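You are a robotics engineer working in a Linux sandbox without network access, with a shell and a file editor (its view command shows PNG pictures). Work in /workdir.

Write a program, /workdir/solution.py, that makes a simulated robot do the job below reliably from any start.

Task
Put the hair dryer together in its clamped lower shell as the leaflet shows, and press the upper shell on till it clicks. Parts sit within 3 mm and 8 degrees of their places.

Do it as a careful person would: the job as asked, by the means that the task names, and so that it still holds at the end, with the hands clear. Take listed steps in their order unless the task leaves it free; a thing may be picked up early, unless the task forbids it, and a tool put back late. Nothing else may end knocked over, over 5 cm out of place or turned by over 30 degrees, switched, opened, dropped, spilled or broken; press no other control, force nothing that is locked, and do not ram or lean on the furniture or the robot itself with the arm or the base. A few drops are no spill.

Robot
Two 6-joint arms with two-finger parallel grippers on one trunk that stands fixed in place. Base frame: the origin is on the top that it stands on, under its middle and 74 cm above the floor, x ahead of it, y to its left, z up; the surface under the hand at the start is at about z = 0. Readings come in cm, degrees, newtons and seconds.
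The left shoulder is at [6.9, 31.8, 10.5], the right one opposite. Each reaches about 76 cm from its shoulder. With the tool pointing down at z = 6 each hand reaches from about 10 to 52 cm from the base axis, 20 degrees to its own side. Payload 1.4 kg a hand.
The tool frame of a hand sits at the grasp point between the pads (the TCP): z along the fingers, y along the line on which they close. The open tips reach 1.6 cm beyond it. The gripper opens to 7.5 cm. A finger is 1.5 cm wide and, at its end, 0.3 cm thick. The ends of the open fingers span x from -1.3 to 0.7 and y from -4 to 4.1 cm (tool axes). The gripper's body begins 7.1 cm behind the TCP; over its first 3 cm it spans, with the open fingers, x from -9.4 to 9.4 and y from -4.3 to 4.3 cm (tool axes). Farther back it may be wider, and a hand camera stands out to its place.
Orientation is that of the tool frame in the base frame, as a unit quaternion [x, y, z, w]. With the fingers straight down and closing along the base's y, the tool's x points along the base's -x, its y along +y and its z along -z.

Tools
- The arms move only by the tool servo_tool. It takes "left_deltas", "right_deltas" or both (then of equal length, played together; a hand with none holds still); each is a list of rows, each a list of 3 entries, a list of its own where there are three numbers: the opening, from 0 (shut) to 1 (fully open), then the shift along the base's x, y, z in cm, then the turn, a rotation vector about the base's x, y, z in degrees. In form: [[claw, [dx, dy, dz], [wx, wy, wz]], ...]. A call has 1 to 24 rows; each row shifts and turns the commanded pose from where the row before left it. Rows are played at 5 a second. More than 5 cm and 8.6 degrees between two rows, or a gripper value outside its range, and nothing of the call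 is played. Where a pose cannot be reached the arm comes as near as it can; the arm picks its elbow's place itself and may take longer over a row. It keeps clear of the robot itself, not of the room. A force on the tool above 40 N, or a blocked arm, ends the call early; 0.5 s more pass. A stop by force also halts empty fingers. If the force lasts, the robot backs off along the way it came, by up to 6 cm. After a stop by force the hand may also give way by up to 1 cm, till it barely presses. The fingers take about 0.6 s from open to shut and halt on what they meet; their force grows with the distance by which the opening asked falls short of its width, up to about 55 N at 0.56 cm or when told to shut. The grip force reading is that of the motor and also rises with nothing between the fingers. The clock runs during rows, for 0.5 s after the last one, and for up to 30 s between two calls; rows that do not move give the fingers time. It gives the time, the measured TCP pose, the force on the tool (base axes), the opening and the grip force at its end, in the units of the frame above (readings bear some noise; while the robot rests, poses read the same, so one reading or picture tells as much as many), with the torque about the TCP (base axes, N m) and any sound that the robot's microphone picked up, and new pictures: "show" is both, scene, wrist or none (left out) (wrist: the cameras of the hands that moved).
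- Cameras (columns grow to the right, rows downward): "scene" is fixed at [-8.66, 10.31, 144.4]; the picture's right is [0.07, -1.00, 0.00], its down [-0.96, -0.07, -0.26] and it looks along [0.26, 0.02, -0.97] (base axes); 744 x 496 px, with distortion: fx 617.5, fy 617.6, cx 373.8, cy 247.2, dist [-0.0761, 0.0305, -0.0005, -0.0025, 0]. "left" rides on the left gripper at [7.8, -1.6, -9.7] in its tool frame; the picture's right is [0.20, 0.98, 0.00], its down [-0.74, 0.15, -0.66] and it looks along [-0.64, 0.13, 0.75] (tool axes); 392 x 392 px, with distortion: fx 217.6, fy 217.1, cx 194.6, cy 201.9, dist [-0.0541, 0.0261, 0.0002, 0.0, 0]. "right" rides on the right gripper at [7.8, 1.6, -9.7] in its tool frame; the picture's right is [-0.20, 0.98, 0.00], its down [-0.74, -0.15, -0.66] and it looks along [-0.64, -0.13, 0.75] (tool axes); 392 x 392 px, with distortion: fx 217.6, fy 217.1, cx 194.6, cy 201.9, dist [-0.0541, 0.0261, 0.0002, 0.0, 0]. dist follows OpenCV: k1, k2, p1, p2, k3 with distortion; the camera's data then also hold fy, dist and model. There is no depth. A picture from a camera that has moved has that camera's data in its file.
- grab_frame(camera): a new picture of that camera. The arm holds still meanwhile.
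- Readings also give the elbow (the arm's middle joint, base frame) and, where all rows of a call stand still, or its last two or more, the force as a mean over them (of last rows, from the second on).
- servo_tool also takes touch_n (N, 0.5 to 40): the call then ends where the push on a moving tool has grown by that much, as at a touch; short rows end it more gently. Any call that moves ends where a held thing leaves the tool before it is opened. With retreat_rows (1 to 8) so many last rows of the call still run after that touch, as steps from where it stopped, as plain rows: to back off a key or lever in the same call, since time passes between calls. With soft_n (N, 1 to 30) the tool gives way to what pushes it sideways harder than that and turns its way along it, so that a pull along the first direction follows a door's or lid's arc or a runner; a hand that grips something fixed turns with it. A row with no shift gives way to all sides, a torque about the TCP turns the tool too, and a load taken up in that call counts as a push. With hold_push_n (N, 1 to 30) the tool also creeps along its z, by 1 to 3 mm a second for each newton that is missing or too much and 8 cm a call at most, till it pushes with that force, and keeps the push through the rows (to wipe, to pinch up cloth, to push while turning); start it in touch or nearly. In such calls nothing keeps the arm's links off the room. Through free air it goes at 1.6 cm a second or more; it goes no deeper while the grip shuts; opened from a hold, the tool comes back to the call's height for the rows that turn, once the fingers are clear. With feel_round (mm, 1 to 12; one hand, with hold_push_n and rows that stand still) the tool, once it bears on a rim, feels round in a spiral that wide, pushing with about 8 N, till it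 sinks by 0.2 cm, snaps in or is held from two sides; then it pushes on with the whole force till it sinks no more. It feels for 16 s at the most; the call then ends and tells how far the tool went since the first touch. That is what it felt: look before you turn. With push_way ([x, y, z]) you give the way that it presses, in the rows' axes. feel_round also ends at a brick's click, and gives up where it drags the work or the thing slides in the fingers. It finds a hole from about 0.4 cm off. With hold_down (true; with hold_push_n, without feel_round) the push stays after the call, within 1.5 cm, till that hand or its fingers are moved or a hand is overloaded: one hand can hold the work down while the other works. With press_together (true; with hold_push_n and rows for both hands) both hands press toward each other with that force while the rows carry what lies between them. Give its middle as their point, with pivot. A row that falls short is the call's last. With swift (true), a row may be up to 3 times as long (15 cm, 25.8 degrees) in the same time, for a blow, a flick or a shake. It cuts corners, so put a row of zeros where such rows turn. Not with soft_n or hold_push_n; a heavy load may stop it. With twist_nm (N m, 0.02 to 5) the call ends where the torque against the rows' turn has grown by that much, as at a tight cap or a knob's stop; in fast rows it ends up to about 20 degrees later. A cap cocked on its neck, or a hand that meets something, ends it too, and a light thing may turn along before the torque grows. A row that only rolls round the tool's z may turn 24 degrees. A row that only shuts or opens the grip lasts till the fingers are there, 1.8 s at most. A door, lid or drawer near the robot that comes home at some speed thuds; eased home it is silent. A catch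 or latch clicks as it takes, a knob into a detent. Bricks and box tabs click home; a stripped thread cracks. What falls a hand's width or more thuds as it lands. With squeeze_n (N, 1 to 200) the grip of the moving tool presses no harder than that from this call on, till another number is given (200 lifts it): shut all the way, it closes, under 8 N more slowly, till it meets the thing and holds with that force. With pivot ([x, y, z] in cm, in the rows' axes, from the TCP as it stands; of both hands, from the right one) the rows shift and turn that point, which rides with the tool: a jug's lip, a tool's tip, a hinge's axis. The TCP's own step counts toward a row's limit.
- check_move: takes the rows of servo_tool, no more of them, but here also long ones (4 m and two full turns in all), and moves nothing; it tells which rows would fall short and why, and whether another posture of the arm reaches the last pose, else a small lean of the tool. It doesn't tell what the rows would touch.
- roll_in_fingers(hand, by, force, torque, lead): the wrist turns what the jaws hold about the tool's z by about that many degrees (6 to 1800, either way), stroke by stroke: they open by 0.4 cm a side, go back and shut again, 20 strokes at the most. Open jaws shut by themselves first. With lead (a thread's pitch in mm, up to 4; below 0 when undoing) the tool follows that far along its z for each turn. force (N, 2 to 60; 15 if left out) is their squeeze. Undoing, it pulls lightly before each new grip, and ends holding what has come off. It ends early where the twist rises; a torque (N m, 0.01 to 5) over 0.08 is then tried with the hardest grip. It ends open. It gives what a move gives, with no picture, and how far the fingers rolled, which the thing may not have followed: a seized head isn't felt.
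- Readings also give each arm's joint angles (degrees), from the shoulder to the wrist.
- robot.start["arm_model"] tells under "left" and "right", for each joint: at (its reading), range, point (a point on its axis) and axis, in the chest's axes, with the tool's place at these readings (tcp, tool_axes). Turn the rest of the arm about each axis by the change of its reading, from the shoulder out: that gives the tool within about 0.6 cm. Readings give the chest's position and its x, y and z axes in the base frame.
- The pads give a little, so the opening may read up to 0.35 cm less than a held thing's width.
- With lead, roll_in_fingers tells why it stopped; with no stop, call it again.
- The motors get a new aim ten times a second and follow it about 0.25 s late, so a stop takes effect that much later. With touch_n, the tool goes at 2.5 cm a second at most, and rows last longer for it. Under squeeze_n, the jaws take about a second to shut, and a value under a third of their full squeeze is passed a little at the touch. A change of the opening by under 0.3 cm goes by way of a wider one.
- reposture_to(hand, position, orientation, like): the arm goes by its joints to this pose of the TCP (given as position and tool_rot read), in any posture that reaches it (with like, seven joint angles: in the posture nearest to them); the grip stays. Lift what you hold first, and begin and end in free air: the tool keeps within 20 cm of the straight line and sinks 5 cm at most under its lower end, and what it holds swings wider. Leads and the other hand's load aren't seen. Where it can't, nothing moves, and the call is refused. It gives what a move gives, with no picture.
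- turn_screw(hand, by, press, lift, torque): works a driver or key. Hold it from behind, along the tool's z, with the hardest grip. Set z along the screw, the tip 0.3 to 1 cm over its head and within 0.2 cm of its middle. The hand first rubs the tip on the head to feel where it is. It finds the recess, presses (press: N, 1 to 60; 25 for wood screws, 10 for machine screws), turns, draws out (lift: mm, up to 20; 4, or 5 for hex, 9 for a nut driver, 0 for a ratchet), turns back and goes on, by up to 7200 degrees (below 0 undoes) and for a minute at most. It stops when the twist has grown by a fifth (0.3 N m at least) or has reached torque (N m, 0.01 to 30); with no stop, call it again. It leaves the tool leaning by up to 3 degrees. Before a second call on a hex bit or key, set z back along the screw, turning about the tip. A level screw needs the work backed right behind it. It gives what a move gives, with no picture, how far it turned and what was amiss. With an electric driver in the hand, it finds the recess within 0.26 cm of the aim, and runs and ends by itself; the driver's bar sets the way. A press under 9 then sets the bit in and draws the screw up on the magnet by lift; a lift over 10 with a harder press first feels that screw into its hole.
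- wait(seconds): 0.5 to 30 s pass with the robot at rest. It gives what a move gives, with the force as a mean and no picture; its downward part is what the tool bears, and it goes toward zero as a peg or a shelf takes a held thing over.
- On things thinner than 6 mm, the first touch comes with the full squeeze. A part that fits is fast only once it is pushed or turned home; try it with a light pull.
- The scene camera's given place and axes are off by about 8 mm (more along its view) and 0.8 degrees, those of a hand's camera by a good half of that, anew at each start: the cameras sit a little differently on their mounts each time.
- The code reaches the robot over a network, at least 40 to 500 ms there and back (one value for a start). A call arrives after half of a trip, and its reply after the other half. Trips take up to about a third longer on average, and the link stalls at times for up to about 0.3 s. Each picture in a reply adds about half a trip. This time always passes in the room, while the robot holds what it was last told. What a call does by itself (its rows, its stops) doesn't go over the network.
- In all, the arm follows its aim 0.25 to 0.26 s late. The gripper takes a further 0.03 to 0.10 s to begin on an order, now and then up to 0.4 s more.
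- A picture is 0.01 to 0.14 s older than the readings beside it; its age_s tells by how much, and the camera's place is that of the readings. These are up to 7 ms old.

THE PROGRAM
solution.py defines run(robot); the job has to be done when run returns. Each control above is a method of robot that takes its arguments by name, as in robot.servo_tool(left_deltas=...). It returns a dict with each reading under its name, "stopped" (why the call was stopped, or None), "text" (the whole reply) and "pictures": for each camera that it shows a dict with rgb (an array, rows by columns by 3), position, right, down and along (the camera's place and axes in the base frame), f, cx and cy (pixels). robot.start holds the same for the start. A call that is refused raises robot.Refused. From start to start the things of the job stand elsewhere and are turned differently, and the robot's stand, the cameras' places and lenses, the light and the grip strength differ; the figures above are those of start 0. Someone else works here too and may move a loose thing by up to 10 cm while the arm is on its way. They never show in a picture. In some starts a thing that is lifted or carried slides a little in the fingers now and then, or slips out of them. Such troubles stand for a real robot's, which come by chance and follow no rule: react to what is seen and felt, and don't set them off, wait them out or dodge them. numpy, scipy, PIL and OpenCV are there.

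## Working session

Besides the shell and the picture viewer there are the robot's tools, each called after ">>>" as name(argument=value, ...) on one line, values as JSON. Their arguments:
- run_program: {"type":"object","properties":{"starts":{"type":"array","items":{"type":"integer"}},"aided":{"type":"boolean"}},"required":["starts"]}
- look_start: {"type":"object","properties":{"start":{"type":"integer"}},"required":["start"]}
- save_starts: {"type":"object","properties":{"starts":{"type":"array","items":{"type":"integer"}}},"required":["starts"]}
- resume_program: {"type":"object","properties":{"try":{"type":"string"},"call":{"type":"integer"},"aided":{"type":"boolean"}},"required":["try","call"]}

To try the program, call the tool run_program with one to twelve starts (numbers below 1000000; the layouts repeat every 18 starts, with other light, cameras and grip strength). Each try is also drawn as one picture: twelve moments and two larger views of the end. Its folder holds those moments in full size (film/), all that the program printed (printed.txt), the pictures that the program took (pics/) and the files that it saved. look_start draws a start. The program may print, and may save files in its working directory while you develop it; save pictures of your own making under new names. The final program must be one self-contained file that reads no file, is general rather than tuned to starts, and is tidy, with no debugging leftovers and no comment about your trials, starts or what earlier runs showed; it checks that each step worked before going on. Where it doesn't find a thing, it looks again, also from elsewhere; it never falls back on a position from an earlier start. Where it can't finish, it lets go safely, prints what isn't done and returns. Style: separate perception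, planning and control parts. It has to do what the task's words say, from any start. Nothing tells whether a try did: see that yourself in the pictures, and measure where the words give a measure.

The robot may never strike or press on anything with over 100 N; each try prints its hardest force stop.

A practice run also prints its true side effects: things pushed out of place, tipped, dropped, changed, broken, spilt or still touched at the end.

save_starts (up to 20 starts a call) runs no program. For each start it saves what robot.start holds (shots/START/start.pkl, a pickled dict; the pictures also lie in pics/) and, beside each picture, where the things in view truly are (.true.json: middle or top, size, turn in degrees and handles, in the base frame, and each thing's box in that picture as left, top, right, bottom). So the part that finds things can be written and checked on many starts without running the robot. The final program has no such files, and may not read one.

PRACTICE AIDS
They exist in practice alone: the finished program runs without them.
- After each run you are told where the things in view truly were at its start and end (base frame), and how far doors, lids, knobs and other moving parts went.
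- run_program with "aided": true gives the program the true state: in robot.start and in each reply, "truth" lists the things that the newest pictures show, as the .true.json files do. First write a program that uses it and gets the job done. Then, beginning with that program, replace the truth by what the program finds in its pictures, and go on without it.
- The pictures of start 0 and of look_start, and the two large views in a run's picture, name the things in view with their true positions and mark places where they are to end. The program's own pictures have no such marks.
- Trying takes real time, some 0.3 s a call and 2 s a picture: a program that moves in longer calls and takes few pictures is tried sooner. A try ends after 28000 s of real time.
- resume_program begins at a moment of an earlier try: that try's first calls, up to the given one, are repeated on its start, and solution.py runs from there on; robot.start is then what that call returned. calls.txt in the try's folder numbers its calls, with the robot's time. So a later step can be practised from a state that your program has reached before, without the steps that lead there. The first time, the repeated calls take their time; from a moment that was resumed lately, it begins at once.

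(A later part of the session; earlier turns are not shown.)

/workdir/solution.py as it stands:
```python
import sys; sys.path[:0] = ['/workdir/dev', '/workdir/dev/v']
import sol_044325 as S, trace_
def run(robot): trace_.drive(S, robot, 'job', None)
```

```bash
cd /workdir && ls && wc -l src/* && cat build.sh && ls dev tmp | head -100
```

```text
build.sh
dev
pics
runs
shots
solution.py
src
start0
tmp
   203 src/10_geometry.py
   342 src/20_shapes.py
   426 src/30_vision.py
   390 src/40_world.py
   344 src/50_planning.py
   148 src/60_arm.py
   385 src/70_job.py
  2238 total
#!/bin/bash
# ./build.sh [driver]: concatenates src into dev/sol.py; solution.py is the plain program, or a dev wrapper around it
cd /workdir && cat src/*.py > dev/sol.py
if [ -z "$1" ]; then cp dev/sol.py solution.py; else
 n=sol_$(date +%H%M%S); mkdir -p dev/v; cp dev/sol.py dev/v/$n.py
 printf "import sys; sys.path[:0] = ['/workdir/dev', '/workdir/dev/v']\nimport $n as S, trace_\ndef run(robot): trace_.drive(S, robot, '$1', ${2:-None})\n" > solution.py
fi
dev:
__pycache__
base.py
dbg.py
drivers.py
ed.py
ex.py
ex1.py
ins.py
ip.py
kin.py
lg.py
models.py
mos.py
replay.py
rig.py
show.py
slides.py
sol.py
trace_.py
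tv.py
v
vis.py

tmp:
B_004_start10.pkl
B_005_start2.pkl
B_005_start3.pkl
a.png
b.png
b1.py
b2.py
c1.py
c2.py
c3.py
c4.py
c5.py
c6.py
calls.pkl
collect.py
d1.py
e1.py
e2.py
e3.py
e4.py
e5.py
f1.py
f2.py
f3.py
f4.py
f5.py
fake.py
fits.pkl
fix3.pkl
g1.py
g2.py
g3.py
grip.pkl
h1.py
h2.py
j1.py
j2.py
k.py
k1.py
l1.py
leaf.png
mem.log
o1
o1.txt
o2
o2.txt
p1.py
p2.py
q1.py
q2.py
r1.py
r2.py
s1.py
s2.py
s3.py
s4.py
s5.py
s6.py
s7.py
s8.py
s9.py
small.pkl
src_before_stage1
t0.py
t1.py
tones.pkl
tones.py
v1.py
v2.py
w.png
x0.npy
```

```bash
cd /workdir && cat src/10_geometry.py src/20_shapes.py
```

```text
"""Assemble a hair dryer in its clamped lower shell with two light arms.

Perception  finds the workplace and the parts by fitting shape models to the pictures. One Kalman filter holds
            their poses together with the errors of the arms and cameras.
Planning    chooses views, grips (by way of the table where one grip will not do) and clear paths.
Control     moves the arms, checks each grip and each fit, and tries again where one fails.

Lengths are in cm, angles in degrees, poses are 4 x 4 matrices. The dryer's frame has its origin on the table under
the crossing of barrel and handle, y toward the nozzle and x away from the handle. A fitted part has the same axes.
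"""
from contextlib import contextmanager, suppress
from dataclasses import dataclass, field
from functools import cached_property, partial
from itertools import product

import cv2
import numpy as np
from scipy.ndimage import distance_transform_edt
from scipy.spatial import ConvexHull
from scipy.spatial.transform import Rotation

# ======================================================================================================================
# Geometry
# ======================================================================================================================

DEG = np.pi / 180


def turn(axis, degrees):
    angle = np.radians(degrees)
    T = np.tile(np.eye(4), np.shape(angle) + (1, 1))
    i, j = (axis + 1) % 3, (axis + 2) % 3
    T[..., i, i] = T[..., j, j] = np.cos(angle)
    T[..., j, i], T[..., i, j] = np.sin(angle), -np.sin(angle)
    return T


rx, ry, rz = (partial(turn, axis) for axis in range(3))


def shift(x=0., y=0., z=0.):
    xyz = np.stack(np.broadcast_arrays(x, y, z), -1)
    T = np.tile(np.eye(4), xyz.shape[:-1] + (1, 1))
    T[..., :3, 3] = xyz
    return T


def pose(rotation, position):
    T = shift(*np.moveaxis(np.asarray(position, float), -1, 0))
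    T[..., :3, :3] = rotation.as_matrix()
    return T


inv = np.linalg.inv


def apply(T, points):
    offset = T[..., None, :3, 3] if T.ndim > 2 else T[:3, 3]
    return np.asarray(points, float) @ T[..., :3, :3].swapaxes(-1, -2) + offset


def length(v):
    return np.sqrt(np.square(v).sum(-1))


def unit(v):
    return v / (length(v)[..., None] + 1e-12)


def twist(x):
    """Pose from a shift and a rotation vector in radians."""
    return pose(Rotation.from_rotvec(x[..., 3:]), x[..., :3])


def untwist(T):
    return np.concatenate([T[..., :3, 3], Rotation.from_matrix(T[..., :3, :3]).as_rotvec()], -1)


def adjoint(T):
    """Takes a small twist in T's own frame to the same motion in its parent's."""
    R = T[:3, :3]
    return np.block([[R, np.cross(T[:3, 3], R.T).T], [0 * R, R]])


def difference(A, B):
    """Shift and turn (degrees) along the base's axes that take A to B."""
    rotation = Rotation.from_matrix(B[..., :3, :3] @ A[..., :3, :3].swapaxes(-1, -2))
    return np.concatenate([B[..., :3, 3] - A[..., :3, 3], rotation.as_rotvec(degrees=True)], -1)


def stepped(T, step):
    """The pose that differs from T by that shift and turn."""
    step = np.asarray(step, float)
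    rotation = Rotation.from_rotvec(step[..., 3:], degrees=True) * Rotation.from_matrix(T[:3, :3])
    return pose(rotation, T[:3, 3] + step[..., :3])


def tilt_of(T):
    return np.degrees(np.arccos(np.clip(T[..., 2, 2], -1, 1)))


def upright(T, z):
    """The level pose at height z that is nearest to T."""
    return shift(T[0, 3], T[1, 3], z) @ rz(np.degrees(np.arctan2(T[1, 0] - T[0, 1], T[0, 0] + T[1, 1])))


def grid(*axes):
    return np.stack(np.meshgrid(*axes, indexing='ij'), -1).reshape(-1, len(axes)).astype(float)


# ======================================================================================================================
# The robot
# ======================================================================================================================

HANDS = ('left', 'right')
BASE = {'left': np.array([6., 30., 10.5]), 'right': np.array([6., -30., 10.5])}
AXES = (2, 1, 1, 1, 0, 2)
LINKS = np.array([[2, 0, 0], [0, 0, 26.4], [24.5, 0, 6], [0, 0, -7.4], [0, 0, 0], [-4.4, 0, -16.63]])
LINK_MASSES = (0, 1.5, 1., .4, .4, .8)
JOINT_LOW = np.array([-148., -88., -66., -178., -88., -118.])
JOINT_HIGH = np.array([148., 118., 85., -2., 88., 118.])
DOWN = np.diag([-1., 1., -1., 1.])
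FULL_OPENING = 7.5
TIP = 1.6

# Sections of a finger: z, back edge, front edge, inner face, outer face (the last two from the jaw's plane).
FINGER = np.array([[TIP, -.67, .6, 0, .256], [-1.14, -3.02, .635, .07, .716], [-3.42, -5.14, .665, .24, 1.635],
                   [-5.04, -7.19, .685, .345, 2.274], [-6.18, -9.5, .7, .42, 2.4]])

# Balls (x, y, z, radius) that cover the links, each in its link's frame, and the hand without its fingers.
LINK_BALLS = [np.array(balls, float) for balls in (
    [[0, 0, -6.5, 4.5], [1, 0, -1, 5]],
    [[0, 0, 6, 3.7], [0, 0, 11, 3.5], [0, 0, 16, 3.5], [0, 0, 21, 3.8], [0, 0, 26.4, 4.8]],
    [[3, 0, 5, 4.5], [9, 0, 6, 3.3], [14, 0, 6, 3.3], [19, 0, 6, 3.3], [24.5, 0, 6, 4]],
    [[0, 0, -6, 3.8], [5, 0, -7.4, 4.2]])]
PALM_BALLS = np.array([[-4.4, 0, -14, 3.4], [-4.4, 0, -10.8, 3.6], [2, 0, -12.5, 1.5], [5, 0, -11.8, 1.5]]
                      + [[x, y, -7.9, 1.2] for x in (-8.5, -4.4, -.2) for y in (-3.5, 0, 3.5)])
CAMERA_BALL = {'left': [8.8, -1.8, -10.8, 2.4], 'right': [8.8, 1.8, -10.8, 2.4]}
ARM_BALL_COUNT = sum(map(len, LINK_BALLS))


def link_frames(hand, q):
    """Frames of the six links and of the tool for joint angles q."""
    T, frames = shift(*BASE[hand]), []
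    for k, (axis, link) in enumerate(zip(AXES, LINKS)):
        frames.append(T @ turn(axis, q[..., k]))
        T = frames[-1] @ shift(*link)
    return frames + [T @ DOWN]


def tool_pose(hand, q):
    return link_frames(hand, q)[-1]


def joint_angles(hand, T):
    """Inverse kinematics; not a number where T is out of reach."""
    R = (T @ DOWN)[..., :3, :3]
    wrist = T[..., :3, 3] - R @ LINKS[5] - BASE[hand]
    swing = np.arctan2(wrist[..., 1], wrist[..., 0])
    M = rz(-swing / DEG)[..., :3, :3] @ R
    pitch = np.arctan2(M[..., 0, 2], M[..., 2, 2])
    out = length(wrist[..., :2]) - LINKS[3, 2] * np.sin(pitch) - LINKS[0, 0]
    up = wrist[..., 2] - LINKS[3, 2] * np.cos(pitch)
    upper, lower = length(LINKS[1]), length(LINKS[2])
    cosine = (out ** 2 + up ** 2 - upper ** 2 - lower ** 2) / (2 * upper * lower)
    bend = np.arccos(np.where(abs(cosine) <= 1, cosine, np.nan))
    shoulder = np.arctan2(out, up) - np.arctan2(lower * np.sin(bend), upper + lower * cosine)
    elbow = bend - np.arctan2(LINKS[2, 0], LINKS[2, 2])
    side, roll = -np.arcsin(np.clip(M[..., 1, 2], -1, 1)), np.arctan2(M[..., 1, 0], M[..., 1, 1])
    return np.stack([swing, shoulder, elbow, pitch - shoulder - elbow, side, roll], -1) / DEG


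def joint_room(q):
    """Degrees that are left to the nearest joint limit."""
    return np.nan_to_num(np.minimum(q - JOINT_LOW, JOINT_HIGH - q).min(-1), nan=-99.)


def gravity_torques(hand, q):
    frames = link_frames(hand, q)
    middles = np.array([apply(T, link / 2) for T, link in zip(frames, LINKS)])
    return np.array([np.cross(LINK_MASSES[k:] @ (middles[k:] - frames[k][:3, 3]), [0, 0, -.0981]) @ frames[k][:3, axis]
                     for k, axis in enumerate(AXES)])


def finger_balls(opening):
    balls = []
    for z in (1.45, 1., .45, -.2, -1.1, -2.2, -3.5, -5., -6.2):
        back, front, inner, outer = (np.interp(-z, -FINGER[:, 0], column) for column in FINGER.T[1:])
        radius = (outer - inner) / 2
        for x in np.linspace(back + radius, front - radius, 3 if z > -3 else 4):
            balls += [[x, side * (opening / 2 + inner + radius), z, radius] for side in (-1, 1)]
    return np.array(balls)


def robot_balls(hand, q, opening, load=()):
    """Centres and radii of the balls that cover an arm, its hand and a load given in the tool's frame."""
    frames = link_frames(hand, q)
    tool = np.vstack([PALM_BALLS, CAMERA_BALL[hand], finger_balls(opening), *load])
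    sets = list(zip(frames, LINK_BALLS)) + [(frames[-1], tool)]
    return (np.concatenate([apply(T, balls[:, :3]) for T, balls in sets], -2),
            np.concatenate([balls[:, 3] for _, balls in sets]))


# ======================================================================================================================
# Shapes
# ======================================================================================================================

# Tones that a pixel can have: mean and spread of its log brightness, log red/green and log green/blue, all against
# the table's.
TONES = {
    'table': ((-.1, 0, 0), (.26, .016, .019)), 'shadow': ((-.6, .005, .02), (.25, .025, .04)),
    'cream': ((0, -.02, -.055), (.25, .015, .02)), 'pale': ((.05, -.03, -.105), (.25, .022, .025)),
    'grey': ((-.6, -.055, -.125), (.28, .035, .04)), 'dark': ((-1.35, -.06, -.155), (.4, .06, .08)),
    'blue': ((-.62, -.31, -.325), (.35, .07, .05)), 'tan': ((-.82, .085, .16), (.42, .04, .075)),
    'teal': ((-.72, -.7, -.155), (.42, .21, .06)), 'red': ((-.95, .81, -.02), (.42, .23, .09)),
    'yellow': ((-.6, .145, .87), (.42, .06, .3)), 'amber': ((-.68, .49, .59), (.4, .09, .19)),
    'orange': ((-1., .68, .32), (.5, .16, .16))}

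# Paints of the models: colour in full light and the tones that it shows.
PAINTS = {
    'table': ((188, 184, 156), ('table', 'shadow')), 'cream': ((205, 203, 182), ('cream', 'pale')),
    'felt': ((170, 172, 165), ('pale', 'grey', 'cream')),
    'paper': ((215, 215, 200), ('pale',)), 'print': ((95, 115, 125), ('blue', 'grey', 'dark', 'orange', 'amber', 'tan')),
    'metal': ((135, 135, 135), ('grey', 'pale', 'dark')), 'grey': ((85, 85, 85), ('dark', 'grey')),
    'dark': ((62, 62, 62), ('dark',)), 'black': ((42, 42, 42), ('dark', 'grey')), 'blue': ((75, 112, 140), ('blue',)),
    'tan': ((165, 145, 95), ('tan', 'dark')), 'wire': ((75, 72, 65), ('tan', 'dark', 'grey')),
    'hollow': ((95, 90, 78), ('tan', 'dark', 'grey', 'shadow', 'orange')),
    'teal': ((50, 135, 135), ('teal',)), 'red': ((165, 45, 40), ('red',)), 'yellow': ((200, 165, 40), ('yellow',)),
    'amber': ((205, 110, 35), ('amber',)), 'orange': ((180, 75, 35), ('orange', 'amber'))}
PAINT = {name: k for k, name in enumerate(PAINTS)}
PAINT_RGB = np.array([rgb for rgb, _ in PAINTS.values()], float)
PAINT_TONES = np.array([[tone in tones for tone in TONES] for _, tones in PAINTS.values()], np.float32)


def loft(loops, paint, closed=False):
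    """A solid (vertices, triangles, paint) through equally long loops of points."""
    loops = np.asarray(loops, float)
    count, size = loops.shape[:2]
    at = np.arange(count * size).reshape(count, size)
    a, b = (at, np.roll(at, -1, 0)) if closed else (at[:-1], at[1:])
    a1, b1 = np.roll(a, -1, 1), np.roll(b, -1, 1)
    faces = [np.stack([a, a1, b1], -1).reshape(-1, 3), np.stack([a, b1, b], -1).reshape(-1, 3)]
    if not closed:
        cap = np.array([face for k in range(size // 2 - 1)
                        for face in ([k, k + 1, size - 2 - k], [k, size - 2 - k, size - 1 - k])])
        faces += [at[0][cap[:, ::-1]], at[-1][cap]]
    vertices, faces = loops.reshape(-1, 3), np.concatenate(faces)
    return vertices, faces if np.linalg.det(vertices[faces]).sum() > 0 else faces[:, ::-1], PAINT[paint]


def rectangle(xs, ys, z):
    return [(xs[i], ys[j], z) for i, j in ((0, 0), (1, 0), (1, 1), (0, 1))]


def around(half, middle=0.):
    return middle - half, middle + half


def box(xs, ys, zs, paint):
    return loft([rectangle(xs, ys, z) for z in zs], paint)


def frame(x, y, half_x, half_y, zs, wall, paint):
    """Four walls round a rectangle of those inner half widths."""
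    return loft([rectangle(around(half_x + out, x), around(half_y + out, y), z)
                 for out, z in zip((0, 0, wall, wall), zs + zs[::-1])], paint, True)


def rod(profile, paint, sides=24):
    """Solid of revolution about y; the profile holds (y, radius)."""
    a = np.arange(sides) * 2 * np.pi / sides
    return loft([np.c_[r * np.cos(a), np.full(sides, y), r * np.sin(a)] for y, r in profile], paint)


def tube(profile, wall, paint, arc=(0, 360), sides=14):
    """Wall of revolution about y; the profile holds (y, outer radius)."""
    loop = np.array([(y, r - wall) for y, r in profile] + profile[::-1])
    full = arc == (0, 360)
    angles = np.radians(np.linspace(*arc, sides + (not full), endpoint=not full))
    return loft([np.c_[loop[:, 1] * np.cos(a), loop[:, 0], loop[:, 1] * np.sin(a)] for a in angles], paint, full)


def moved(T, *solids):
    return [(apply(T, vertices), faces, paint) for vertices, faces, paint in solids]


class Mesh:
    """Triangles of some solids, with points spread along their edges. Edges of the vague solids are not used."""

    def __init__(self, solids, vague=(), spacing=.25):
        self.solids = list(solids) + list(vague)
        starts = np.cumsum([0] + [len(vertices) for vertices, _, _ in self.solids])
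        self.vertices = np.concatenate([vertices for vertices, _, _ in self.solids])
        self.faces = np.concatenate([faces + k for (_, faces, _), k in zip(self.solids, starts)])
        self.paints = np.concatenate([np.full(len(faces), paint) for _, faces, paint in self.solids])
        a, b, c = self.vertices[self.faces].swapaxes(0, 1)
        self.normals = unit(np.cross(b - a, c - a))
        self.middle = (self.vertices.min(0) + self.vertices.max(0)) / 2
        self.radius = length(self.vertices - self.middle).max()

        halves = np.sort(np.stack([self.faces, np.roll(self.faces, -1, 1)], -1).reshape(-1, 2))
        order = np.lexsort(halves.T)
        ends, sides = halves[order[::2]], (order // 3).reshape(-1, 2)
        bend = (self.normals[sides[:, 0]] * self.normals[sides[:, 1]]).sum(1)
        start, run = self.vertices[ends[:, 0]], self.vertices[ends[:, 1]] - self.vertices[ends[:, 0]]
        used = (bend < .9999) & (ends[:, 0] < starts[len(solids)]) & (length(run) > .3 * spacing)
        count = np.where(used, np.ceil(length(run) / spacing), 0).astype(int)
        edge = np.repeat(np.arange(len(ends)), count)
        share = (np.arange(len(edge)) - (np.cumsum(count) - count)[edge] + .5) / count[edge]
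        self.points = start[edge] + run[edge] * share[:, None]
        self.runs = run[edge] / count[edge, None]
        self.sides, self.sharp = sides[edge], bend[edge] < .8


@dataclass
class Block:
    """A box, or a cylinder along y, that a hand has to keep out of."""
    T: np.ndarray
    half: np.ndarray
    round: bool = False

    def placed(self, T):
        return Block(T @ self.T, self.half, self.round)

    def distance(self, points):
        p = abs(apply(inv(self.T), points))
        beyond = (np.stack([np.hypot(p[..., 0], p[..., 2]), p[..., 1]], -1) - self.half[:2] if self.round
                  else p - self.half)
        return length(np.maximum(beyond, 0)) + np.minimum(beyond.max(-1), 0)


def block(xs, ys, zs, round=False):
    limits = np.array([xs, ys, zs], float)
    return Block(shift(*limits.mean(1)), abs(limits[:, 1] - limits[:, 0]) / 2, round)


def drum(radius, ys, z=0.):
    return block(around(radius), ys, around(radius, z), True)


@dataclass
class Pinch:
    """A way to hold a part: the fingers close along the y of T, and their tips stop one of `standoffs` short of it."""
    T: np.ndarray
    width: float
    standoffs: tuple
    cost: float = 0.


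@dataclass(eq=False)
class Thing:
    name: str
    mesh: Mesh
    blocks: list
    rests: list = field(default_factory=lambda: [shift()])   # the ways it can lie on the table, the usual one first
    seat: np.ndarray = None      # its place in the dryer
    entry: float = 0.            # how far above its place it first meets the lower shell
    pinches: tuple = ()
    reversible: bool = False     # it also fits turned by 180 degrees about z
    round: bool = False          # it also fits rolled about y
    lookalike: bool = False      # it looks much the same when turned by 180 degrees about z, but does not fit so
    clarity: float = .82         # how well its mesh agrees with a good picture of it

    def middle(self, T):
        return apply(T, self.mesh.middle)

    @cached_property
    def twins(self):
        """The turns that make no difference to the part, and what each costs."""
        yaw, roll = grid((0, 180)[:1 + self.reversible], np.arange(-180, 180, 10) if self.round else (0,)).T
        return rz(yaw) @ ry(roll), abs(roll) / 100 + self.round * yaw / 60

    def rest_near(self, T):
        """The way of lying on the table that is most like a pose."""
        axes = [1] if self.round else [0, 1, 2]
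        return min(self.rests, key=lambda rest: round(length((rest - T)[2, axes]), 3))

    def misfit(self, T):
        """Distance and angle between a pose in the dryer's frame and the part's place."""
        off = inv(self.seat) @ T
        ways = (off, off @ rz(180))[:1 + self.reversible]
        cosine = max(way[1, 1] if self.round else (np.trace(way) - 2) / 2 for way in ways)
        return length((T - self.seat)[:3, 3] * [1, 1, .75]), np.degrees(np.arccos(np.clip(cosine, -1, 1)))


def gripper_mesh(hand, opening):
    side = 1 if hand == 'left' else -1
    fingers = [loft([rectangle((back, front), (s * (opening / 2 + inner), s * (opening / 2 + outer)), z)
                     for z, back, front, inner, outer in FINGER], 'grey') for s in (-1, 1)]
    carriage = np.array([opening / 2 - 3.5, opening / 2 + 2.4])
    return Mesh(fingers, [box((-9.4, .9), around(4.3), (-10, -7.1), 'dark'),
                          box((-1.5, .7), side * carriage, (-7.2, -6.1), 'dark'),
                          box((-9.4, -6.5), -side * carriage, (-7.2, -6.1), 'dark')])


AXIS_Z, BEDDED_Z, FLOOR_Z, PLATE_Z, TRAY_Z = 5.27, 5.18, 4.05, .6, .3
BARREL = [(-5.01, 4.01), (2.3, 4.01), (4.95, 3.05), (6.5, 2.98), (11.1, 2.98)]
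NOZZLE = [(11.1, 2.98), (12.5, 2.98)]
HANDLE_END, HANDLE_HALF, HANDLE_WALL = -16.63, 1.8, .255
POCKETS = {'cool-air button': (-5.62, .755, 1.162), 'heat switch': (-7.93, .755, 1.162),
           'speed switch': (-10.24, .755, 1.162), 'capacitor': (-12.76, .61, .957)}
CLAMPS = [limits for s in (-1, 1) for limits in (((-14.02, -12.09), (s * 1.89, s * 3.17), (PLATE_Z, 4.45)),
                                                 ((s * 2.85, s * 4.15), (8.29, 9.99), (PLATE_Z, 3.99)))]
NESTS = [(10.5, -3.5, 2.17, 2.78, 1.68), (11.45, 5.93, 3., 2.1, 2.2)]
DISCS = {'nozzle grille': (shift(-1, -5, 3), 2.6, 11.845, 'metal'), 'lint filter': (shift(0, 0, 4.1), 3.6, -3.115, 'felt'),
         'intake grille': (shift(0, 5, 4.1), 3.6, -4.32, 'grey')}


def lower_shell():
    plate = (-17.55, 5.45), (-6.4, 13.6), (0, PLATE_Z)
    lower, inner = (180, 360), HANDLE_HALF - HANDLE_WALL
    ribs = [tube([(y - .1, r), (y + .1, r)], .33, 'metal', lower)
            for r, ys in ((3.65, (-4.7, -3.94, -3.5, -2.73, -2.195, 2.19)), (2.64, (5.345, 11.125, 11.47, 12.22)))
            for y in ys]
    solids = [box(*plate, 'blue'), *moved(shift(z=AXIS_Z), tube(BARREL, .35, 'black', lower), *ribs),
              box((HANDLE_END, -3.8), around(inner), (3.75, FLOOR_Z), 'black'),
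              box((HANDLE_END, HANDLE_END + HANDLE_WALL), around(.645), (FLOOR_Z, 4.65), 'black'),
              *(box(*clamp, 'orange') for clamp in CLAMPS)]
    for s in (-1, 1):
        solids += [box((HANDLE_END, -3.9), (s * inner, s * HANDLE_HALF), (3.75, AXIS_Z), 'black'),
                   box((HANDLE_END, HANDLE_END + HANDLE_WALL), (s * .645, s * inner), (FLOOR_Z, AXIS_Z), 'black'),
                   box(around(.1, -15.62), (s * .7, s * inner), (FLOOR_Z, 5.19), 'metal')]
    solids += [frame(x, 0, a, b, (FLOOR_Z, 4.7), .2, 'metal') for x, a, b in POCKETS.values()]
    blocks = [block(*plate), block(around(4.01), (-5.01, 3.6), (1.3, AXIS_Z)), block(around(3.), (3.6, 12.45), (2.3, AXIS_Z)),
              block((HANDLE_END, -4), around(HANDLE_HALF), (3.75, 4.7)), *(block(*clamp) for clamp in CLAMPS),
              block((HANDLE_END, -15.5), around(HANDLE_HALF), (3.75, AXIS_Z)),
              *(block((HANDLE_END, -4), (s * inner, s * HANDLE_HALF), (3.75, AXIS_Z)) for s in (-1, 1))]
    return Thing('lower shell', Mesh(solids, moved(shift(z=AXIS_Z), tube(NOZZLE, .35, 'metal', lower))), blocks)


def rack():
    """A plate with three holders for the discs and two nests."""
    boxes = [((-5.5, 16.5), (-7.98, 10.45), (0, TRAY_Z)), (around(2.47, -1), around(.59, -5), (TRAY_Z, 1.8)),
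             *((around(3.27), around(.59, y), (TRAY_Z, 2.2)) for y in (0, 5))]
    nests = [frame(x, y, a, b, (TRAY_Z, top), .25, 'blue') for x, y, a, b, top in NESTS]
    blocks = [block(*limits) for limits in boxes]
    blocks += [block(around(a + .25, x), around(b + .25, y), (TRAY_Z, top)) for x, y, a, b, top in NESTS]
    return Thing('rack', Mesh([box(*limits, 'blue') for limits in boxes] + nests), blocks)


def leaflet():
    """An A3 sheet that leans back from its lower edge, with the outlines of its ten pictures."""
    pictures = [[(1.5, 22.2), (6.6, 23.3), (8.5, 18), (3.2, 17)], [(9.8, 17.6), (17, 20.5), (17, 14.1), (10.8, 14.1)],
                [(17.5, 20), (22.8, 21.5), (24.6, 16.3), (19.2, 15.2)], [(27.4, 18.4), (33, 20.5), (33, 14.1), (28.5, 14.1)],
                [(33.5, 20), (38.8, 21.5), (40.6, 16.3), (35.2, 15.2)], [(1, 1), (16.9, 1), (15, 10.7), (1, 10.7)],
                [(17.5, 7), (23, 9.5), (24.8, 3.5), (19.3, 2.2)], [(25.4, 8.8), (31, 10.4), (32.6, 5), (27.2, 3.7)],
                [(33.5, 2.4), (40.7, 2.4), (40.7, 10.8), (33.5, 10.8)]]
    sheet = (0, .3), around(21), (0, 29.7)
    prints = [loft([[(x, 21 - u, v) for u, v in corners] for x in (-.03, .02)], 'print') for corners in pictures]
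    blocks = [block((0, 2), around(21), (0, 29.7)).placed(ry(27)), block((3, 19.3), around(21), (0, 5)),
              block((8, 14), around(21), (0, 15))]
    return Thing('leaflet', Mesh(moved(ry(27), box(*sheet, 'paper'), *prints), spacing=.6), blocks, clarity=.62)


def box_rests(low, high):
    """Lying on each of a box's faces, upright first."""
    corners = grid(*zip(low, high))
    return [shift(z=-apply(R, corners)[:, 2].min()) @ R for R in (rx(0), ry(90), ry(-90), rx(90), rx(-90), rx(180))]


def heater():
    fins = [solid for angle in (30, 90, 150) for solid in moved(ry(angle), box(around(2.6), around(2.7), around(.04), 'tan'))]
    turns = np.linspace(-3.5, 3.5, 85)
    angle = 2 * np.pi * turns - 1.57
    wire = [np.c_[(2.45 + out) * np.sin(angle), .689 * turns + along, (2.45 + out) * np.cos(angle)]
            for out, along in ((.12, 0), (0, .12), (-.12, 0), (0, -.12))]
    rests = [shift(z=2.6) @ ry(roll) for roll in range(0, 180, 30)] + [shift(z=2.7) @ rx(90)]
    pinches = Pinch(shift(), 5.4, (.7,)), Pinch(rz(90), 5.2, (-.9,), 3)
    return Thing('heater coil', Mesh(fins + [loft(np.stack(wire, 1), 'wire')]), [drum(2.6, around(2.7))], rests,
                 shift(0, 8.235, BEDDED_Z), 1.3, pinches, reversible=True, round=True, clarity=.6)


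def fan():
    mesh = Mesh([tube([(-2, 3.6), (2, 3.6)], .22, 'cream', sides=36), rod([(1.7, 1.35), (3.25, 1.35)], 'metal')],
                [rod([(-1.2, 3.1), (0, 3.1)], 'orange'), rod([(-1.85, 1.1), (1.7, 1.1)], 'orange'),
                 rod([(0, 3.2), (1.2, 3.2)], 'hollow'), tube([(-1.9, 3.37), (1.9, 3.37)], .03, 'hollow', sides=36)])
    rests = [shift(z=3.6), shift(z=2) @ rx(90), shift(z=3.3) @ rx(-90)]
    pinches = (Pinch(shift(), 4., (1.9,)), Pinch(shift(y=2.8) @ rz(90), 2.7, (-.35, -.7), 2),
               Pinch(shift(y=-1.3) @ rz(90), 7.2, (-.4,), 6))
    return Thing('fan motor', mesh, [drum(3.6, around(2)), drum(1.35, (2, 3.4))], rests, shift(z=BEDDED_Z), 1.5, pinches,
                 round=True, lookalike=True, clarity=.68)


def disc(name):
    _, radius, y, paint = DISCS[name]
    return Thing(name, Mesh([rod([(-.2, radius), (.2, radius)], paint, 36)]), [drum(radius, around(.2))],
                 [shift(z=.2) @ rx(90)], shift(0, y, BEDDED_Z), 1.5, (Pinch(shift(), .4, (radius - 1.,)),),
                 reversible=True, round=True)


def switch(name, paint, round_knob=False):
    body, knob = (around(.7), around(1.1), around(.95)), (around(.35), around(.41), (.95, 2.15))
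    cap = moved(rx(90), rod([(.95, .42), (2.15, .42)], paint, 16)) if round_knob else [box(*knob, paint)]
    return Thing(name, Mesh([box(*body, paint), *cap], spacing=.15), [block(*body), block(*knob)],
                 box_rests((-.7, -1.1, -.95), (.7, 1.1, 2.15))[:5], shift(POCKETS[name][0], 0, FLOOR_Z + .95), .65,
                 (Pinch(shift(), 2.2, (.4, -.3)), Pinch(rz(90), 1.4, (.1, -.4), .3)), reversible=True)


def capacitor():
    body = around(.55), around(.9), around(1.05)
    return Thing('capacitor', Mesh([box(*body, 'amber')], spacing=.15), [block(*body)],
                 box_rests(*np.transpose(body))[:5], shift(POCKETS['capacitor'][0], 0, FLOOR_Z + 1.05), .65,
                 (Pinch(shift(), 1.8, (.3, -.3)), Pinch(rz(90), 1.1, (.1, -.4), .3)), reversible=True)


def sleeve():
    flange = around(.25), around(1.1), around(1.2)
    stubs = moved(rz(-90), rod([(-2.65, .43), (-1.1, .61), (2.05, .61)], 'grey', 16))
    return Thing('cord sleeve', Mesh([box(*flange, 'grey'), *stubs], spacing=.15),
                 [block(*flange), drum(.6, (-2.65, 2.05)).placed(rz(-90))],
                 [shift(z=1.2), shift(z=1.22) @ ry(17), shift(z=1.22) @ ry(-17)], shift(-16.02, 0, FLOOR_Z + 1.2), 1.2,
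                 (Pinch(shift(), 2.2, (.2, -.4)), Pinch(shift(-.3) @ rz(90), 4.7, (-.45,), 1.5)), lookalike=True)


def upper_shell():
    upper, xs, slot, top = (0, 180), (-16.7, -3.9), (-11., -4.88), 1.5
    inside = (xs[0] + .3, xs[1] - .3), around(HANDLE_HALF - .3)
    handle = loft([rectangle(xs, around(HANDLE_HALF), 0), rectangle(xs, around(HANDLE_HALF), top),
                   rectangle(slot, around(.6), top), rectangle(slot, around(.6), top - .3),
                   rectangle(*inside, top - .3), rectangle(*inside, 0)], 'black', True)
    mesh = Mesh([tube(BARREL, .35, 'black', upper), handle, tube(NOZZLE, .35, 'metal', upper)], spacing=.35)
    return Thing('upper shell', mesh, [drum(4., (-5.01, 3.6)), drum(3., (3.6, 12.45)), block(xs, around(HANDLE_HALF), (0, top))],
                 [shift()], shift(z=AXIS_Z), 1.9,
                 (Pinch(shift(-7.5, 0, .35), 3.6, (0.,)), Pinch(shift(-11, 0, .35), 3.6, (0.,), .5),
                  Pinch(shift(0, 8, .35) @ rz(90), 5.96, (0.,), 4)))


LOWER_SHELL, RACK, LEAFLET, UPPER_SHELL = lower_shell(), rack(), leaflet(), upper_shell()

# In the leaflet's order.
PARTS = [heater(), fan(), disc('nozzle grille'), disc('lint filter'), disc('intake grille'),
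         switch('cool-air button', 'teal', round_knob=True), switch('heat switch', 'red'), switch('speed switch', 'yellow'),
         capacitor(), sleeve(), UPPER_SHELL]

PRESS_POINTS = [(0, 0, AXIS_Z + 4), (-13.5, 0, AXIS_Z + 1.5), (0, 8, AXIS_Z + 3), (0, 0, AXIS_Z + 4)]
DISC_PARTS = [part for part in PARTS if part.name in DISCS]
FULL_RACK = Thing('rack', Mesh(RACK.mesh.solids + [solid for part in DISC_PARTS
                                                   for solid in moved(DISCS[part.name][0], *part.mesh.solids)]), [])

# What belongs to the robot's stand: the post of its head and the plates under its arms.
POST_BALLS = np.array([[0, 0, 2, 5.5], [0, 0, 7, 4.5]] + [[-.36 * z, 0, 10 + z, 2.8] for z in range(0, 50, 3)])
STAND = [block(around(5.5), around(5.5), (0, 10)), block((-12, 3.5), around(3.5), (0, 90)),
         *(block(around(4, base[0]), around(10.2, base[1]), (0, .6)) for base in BASE.values())]
```

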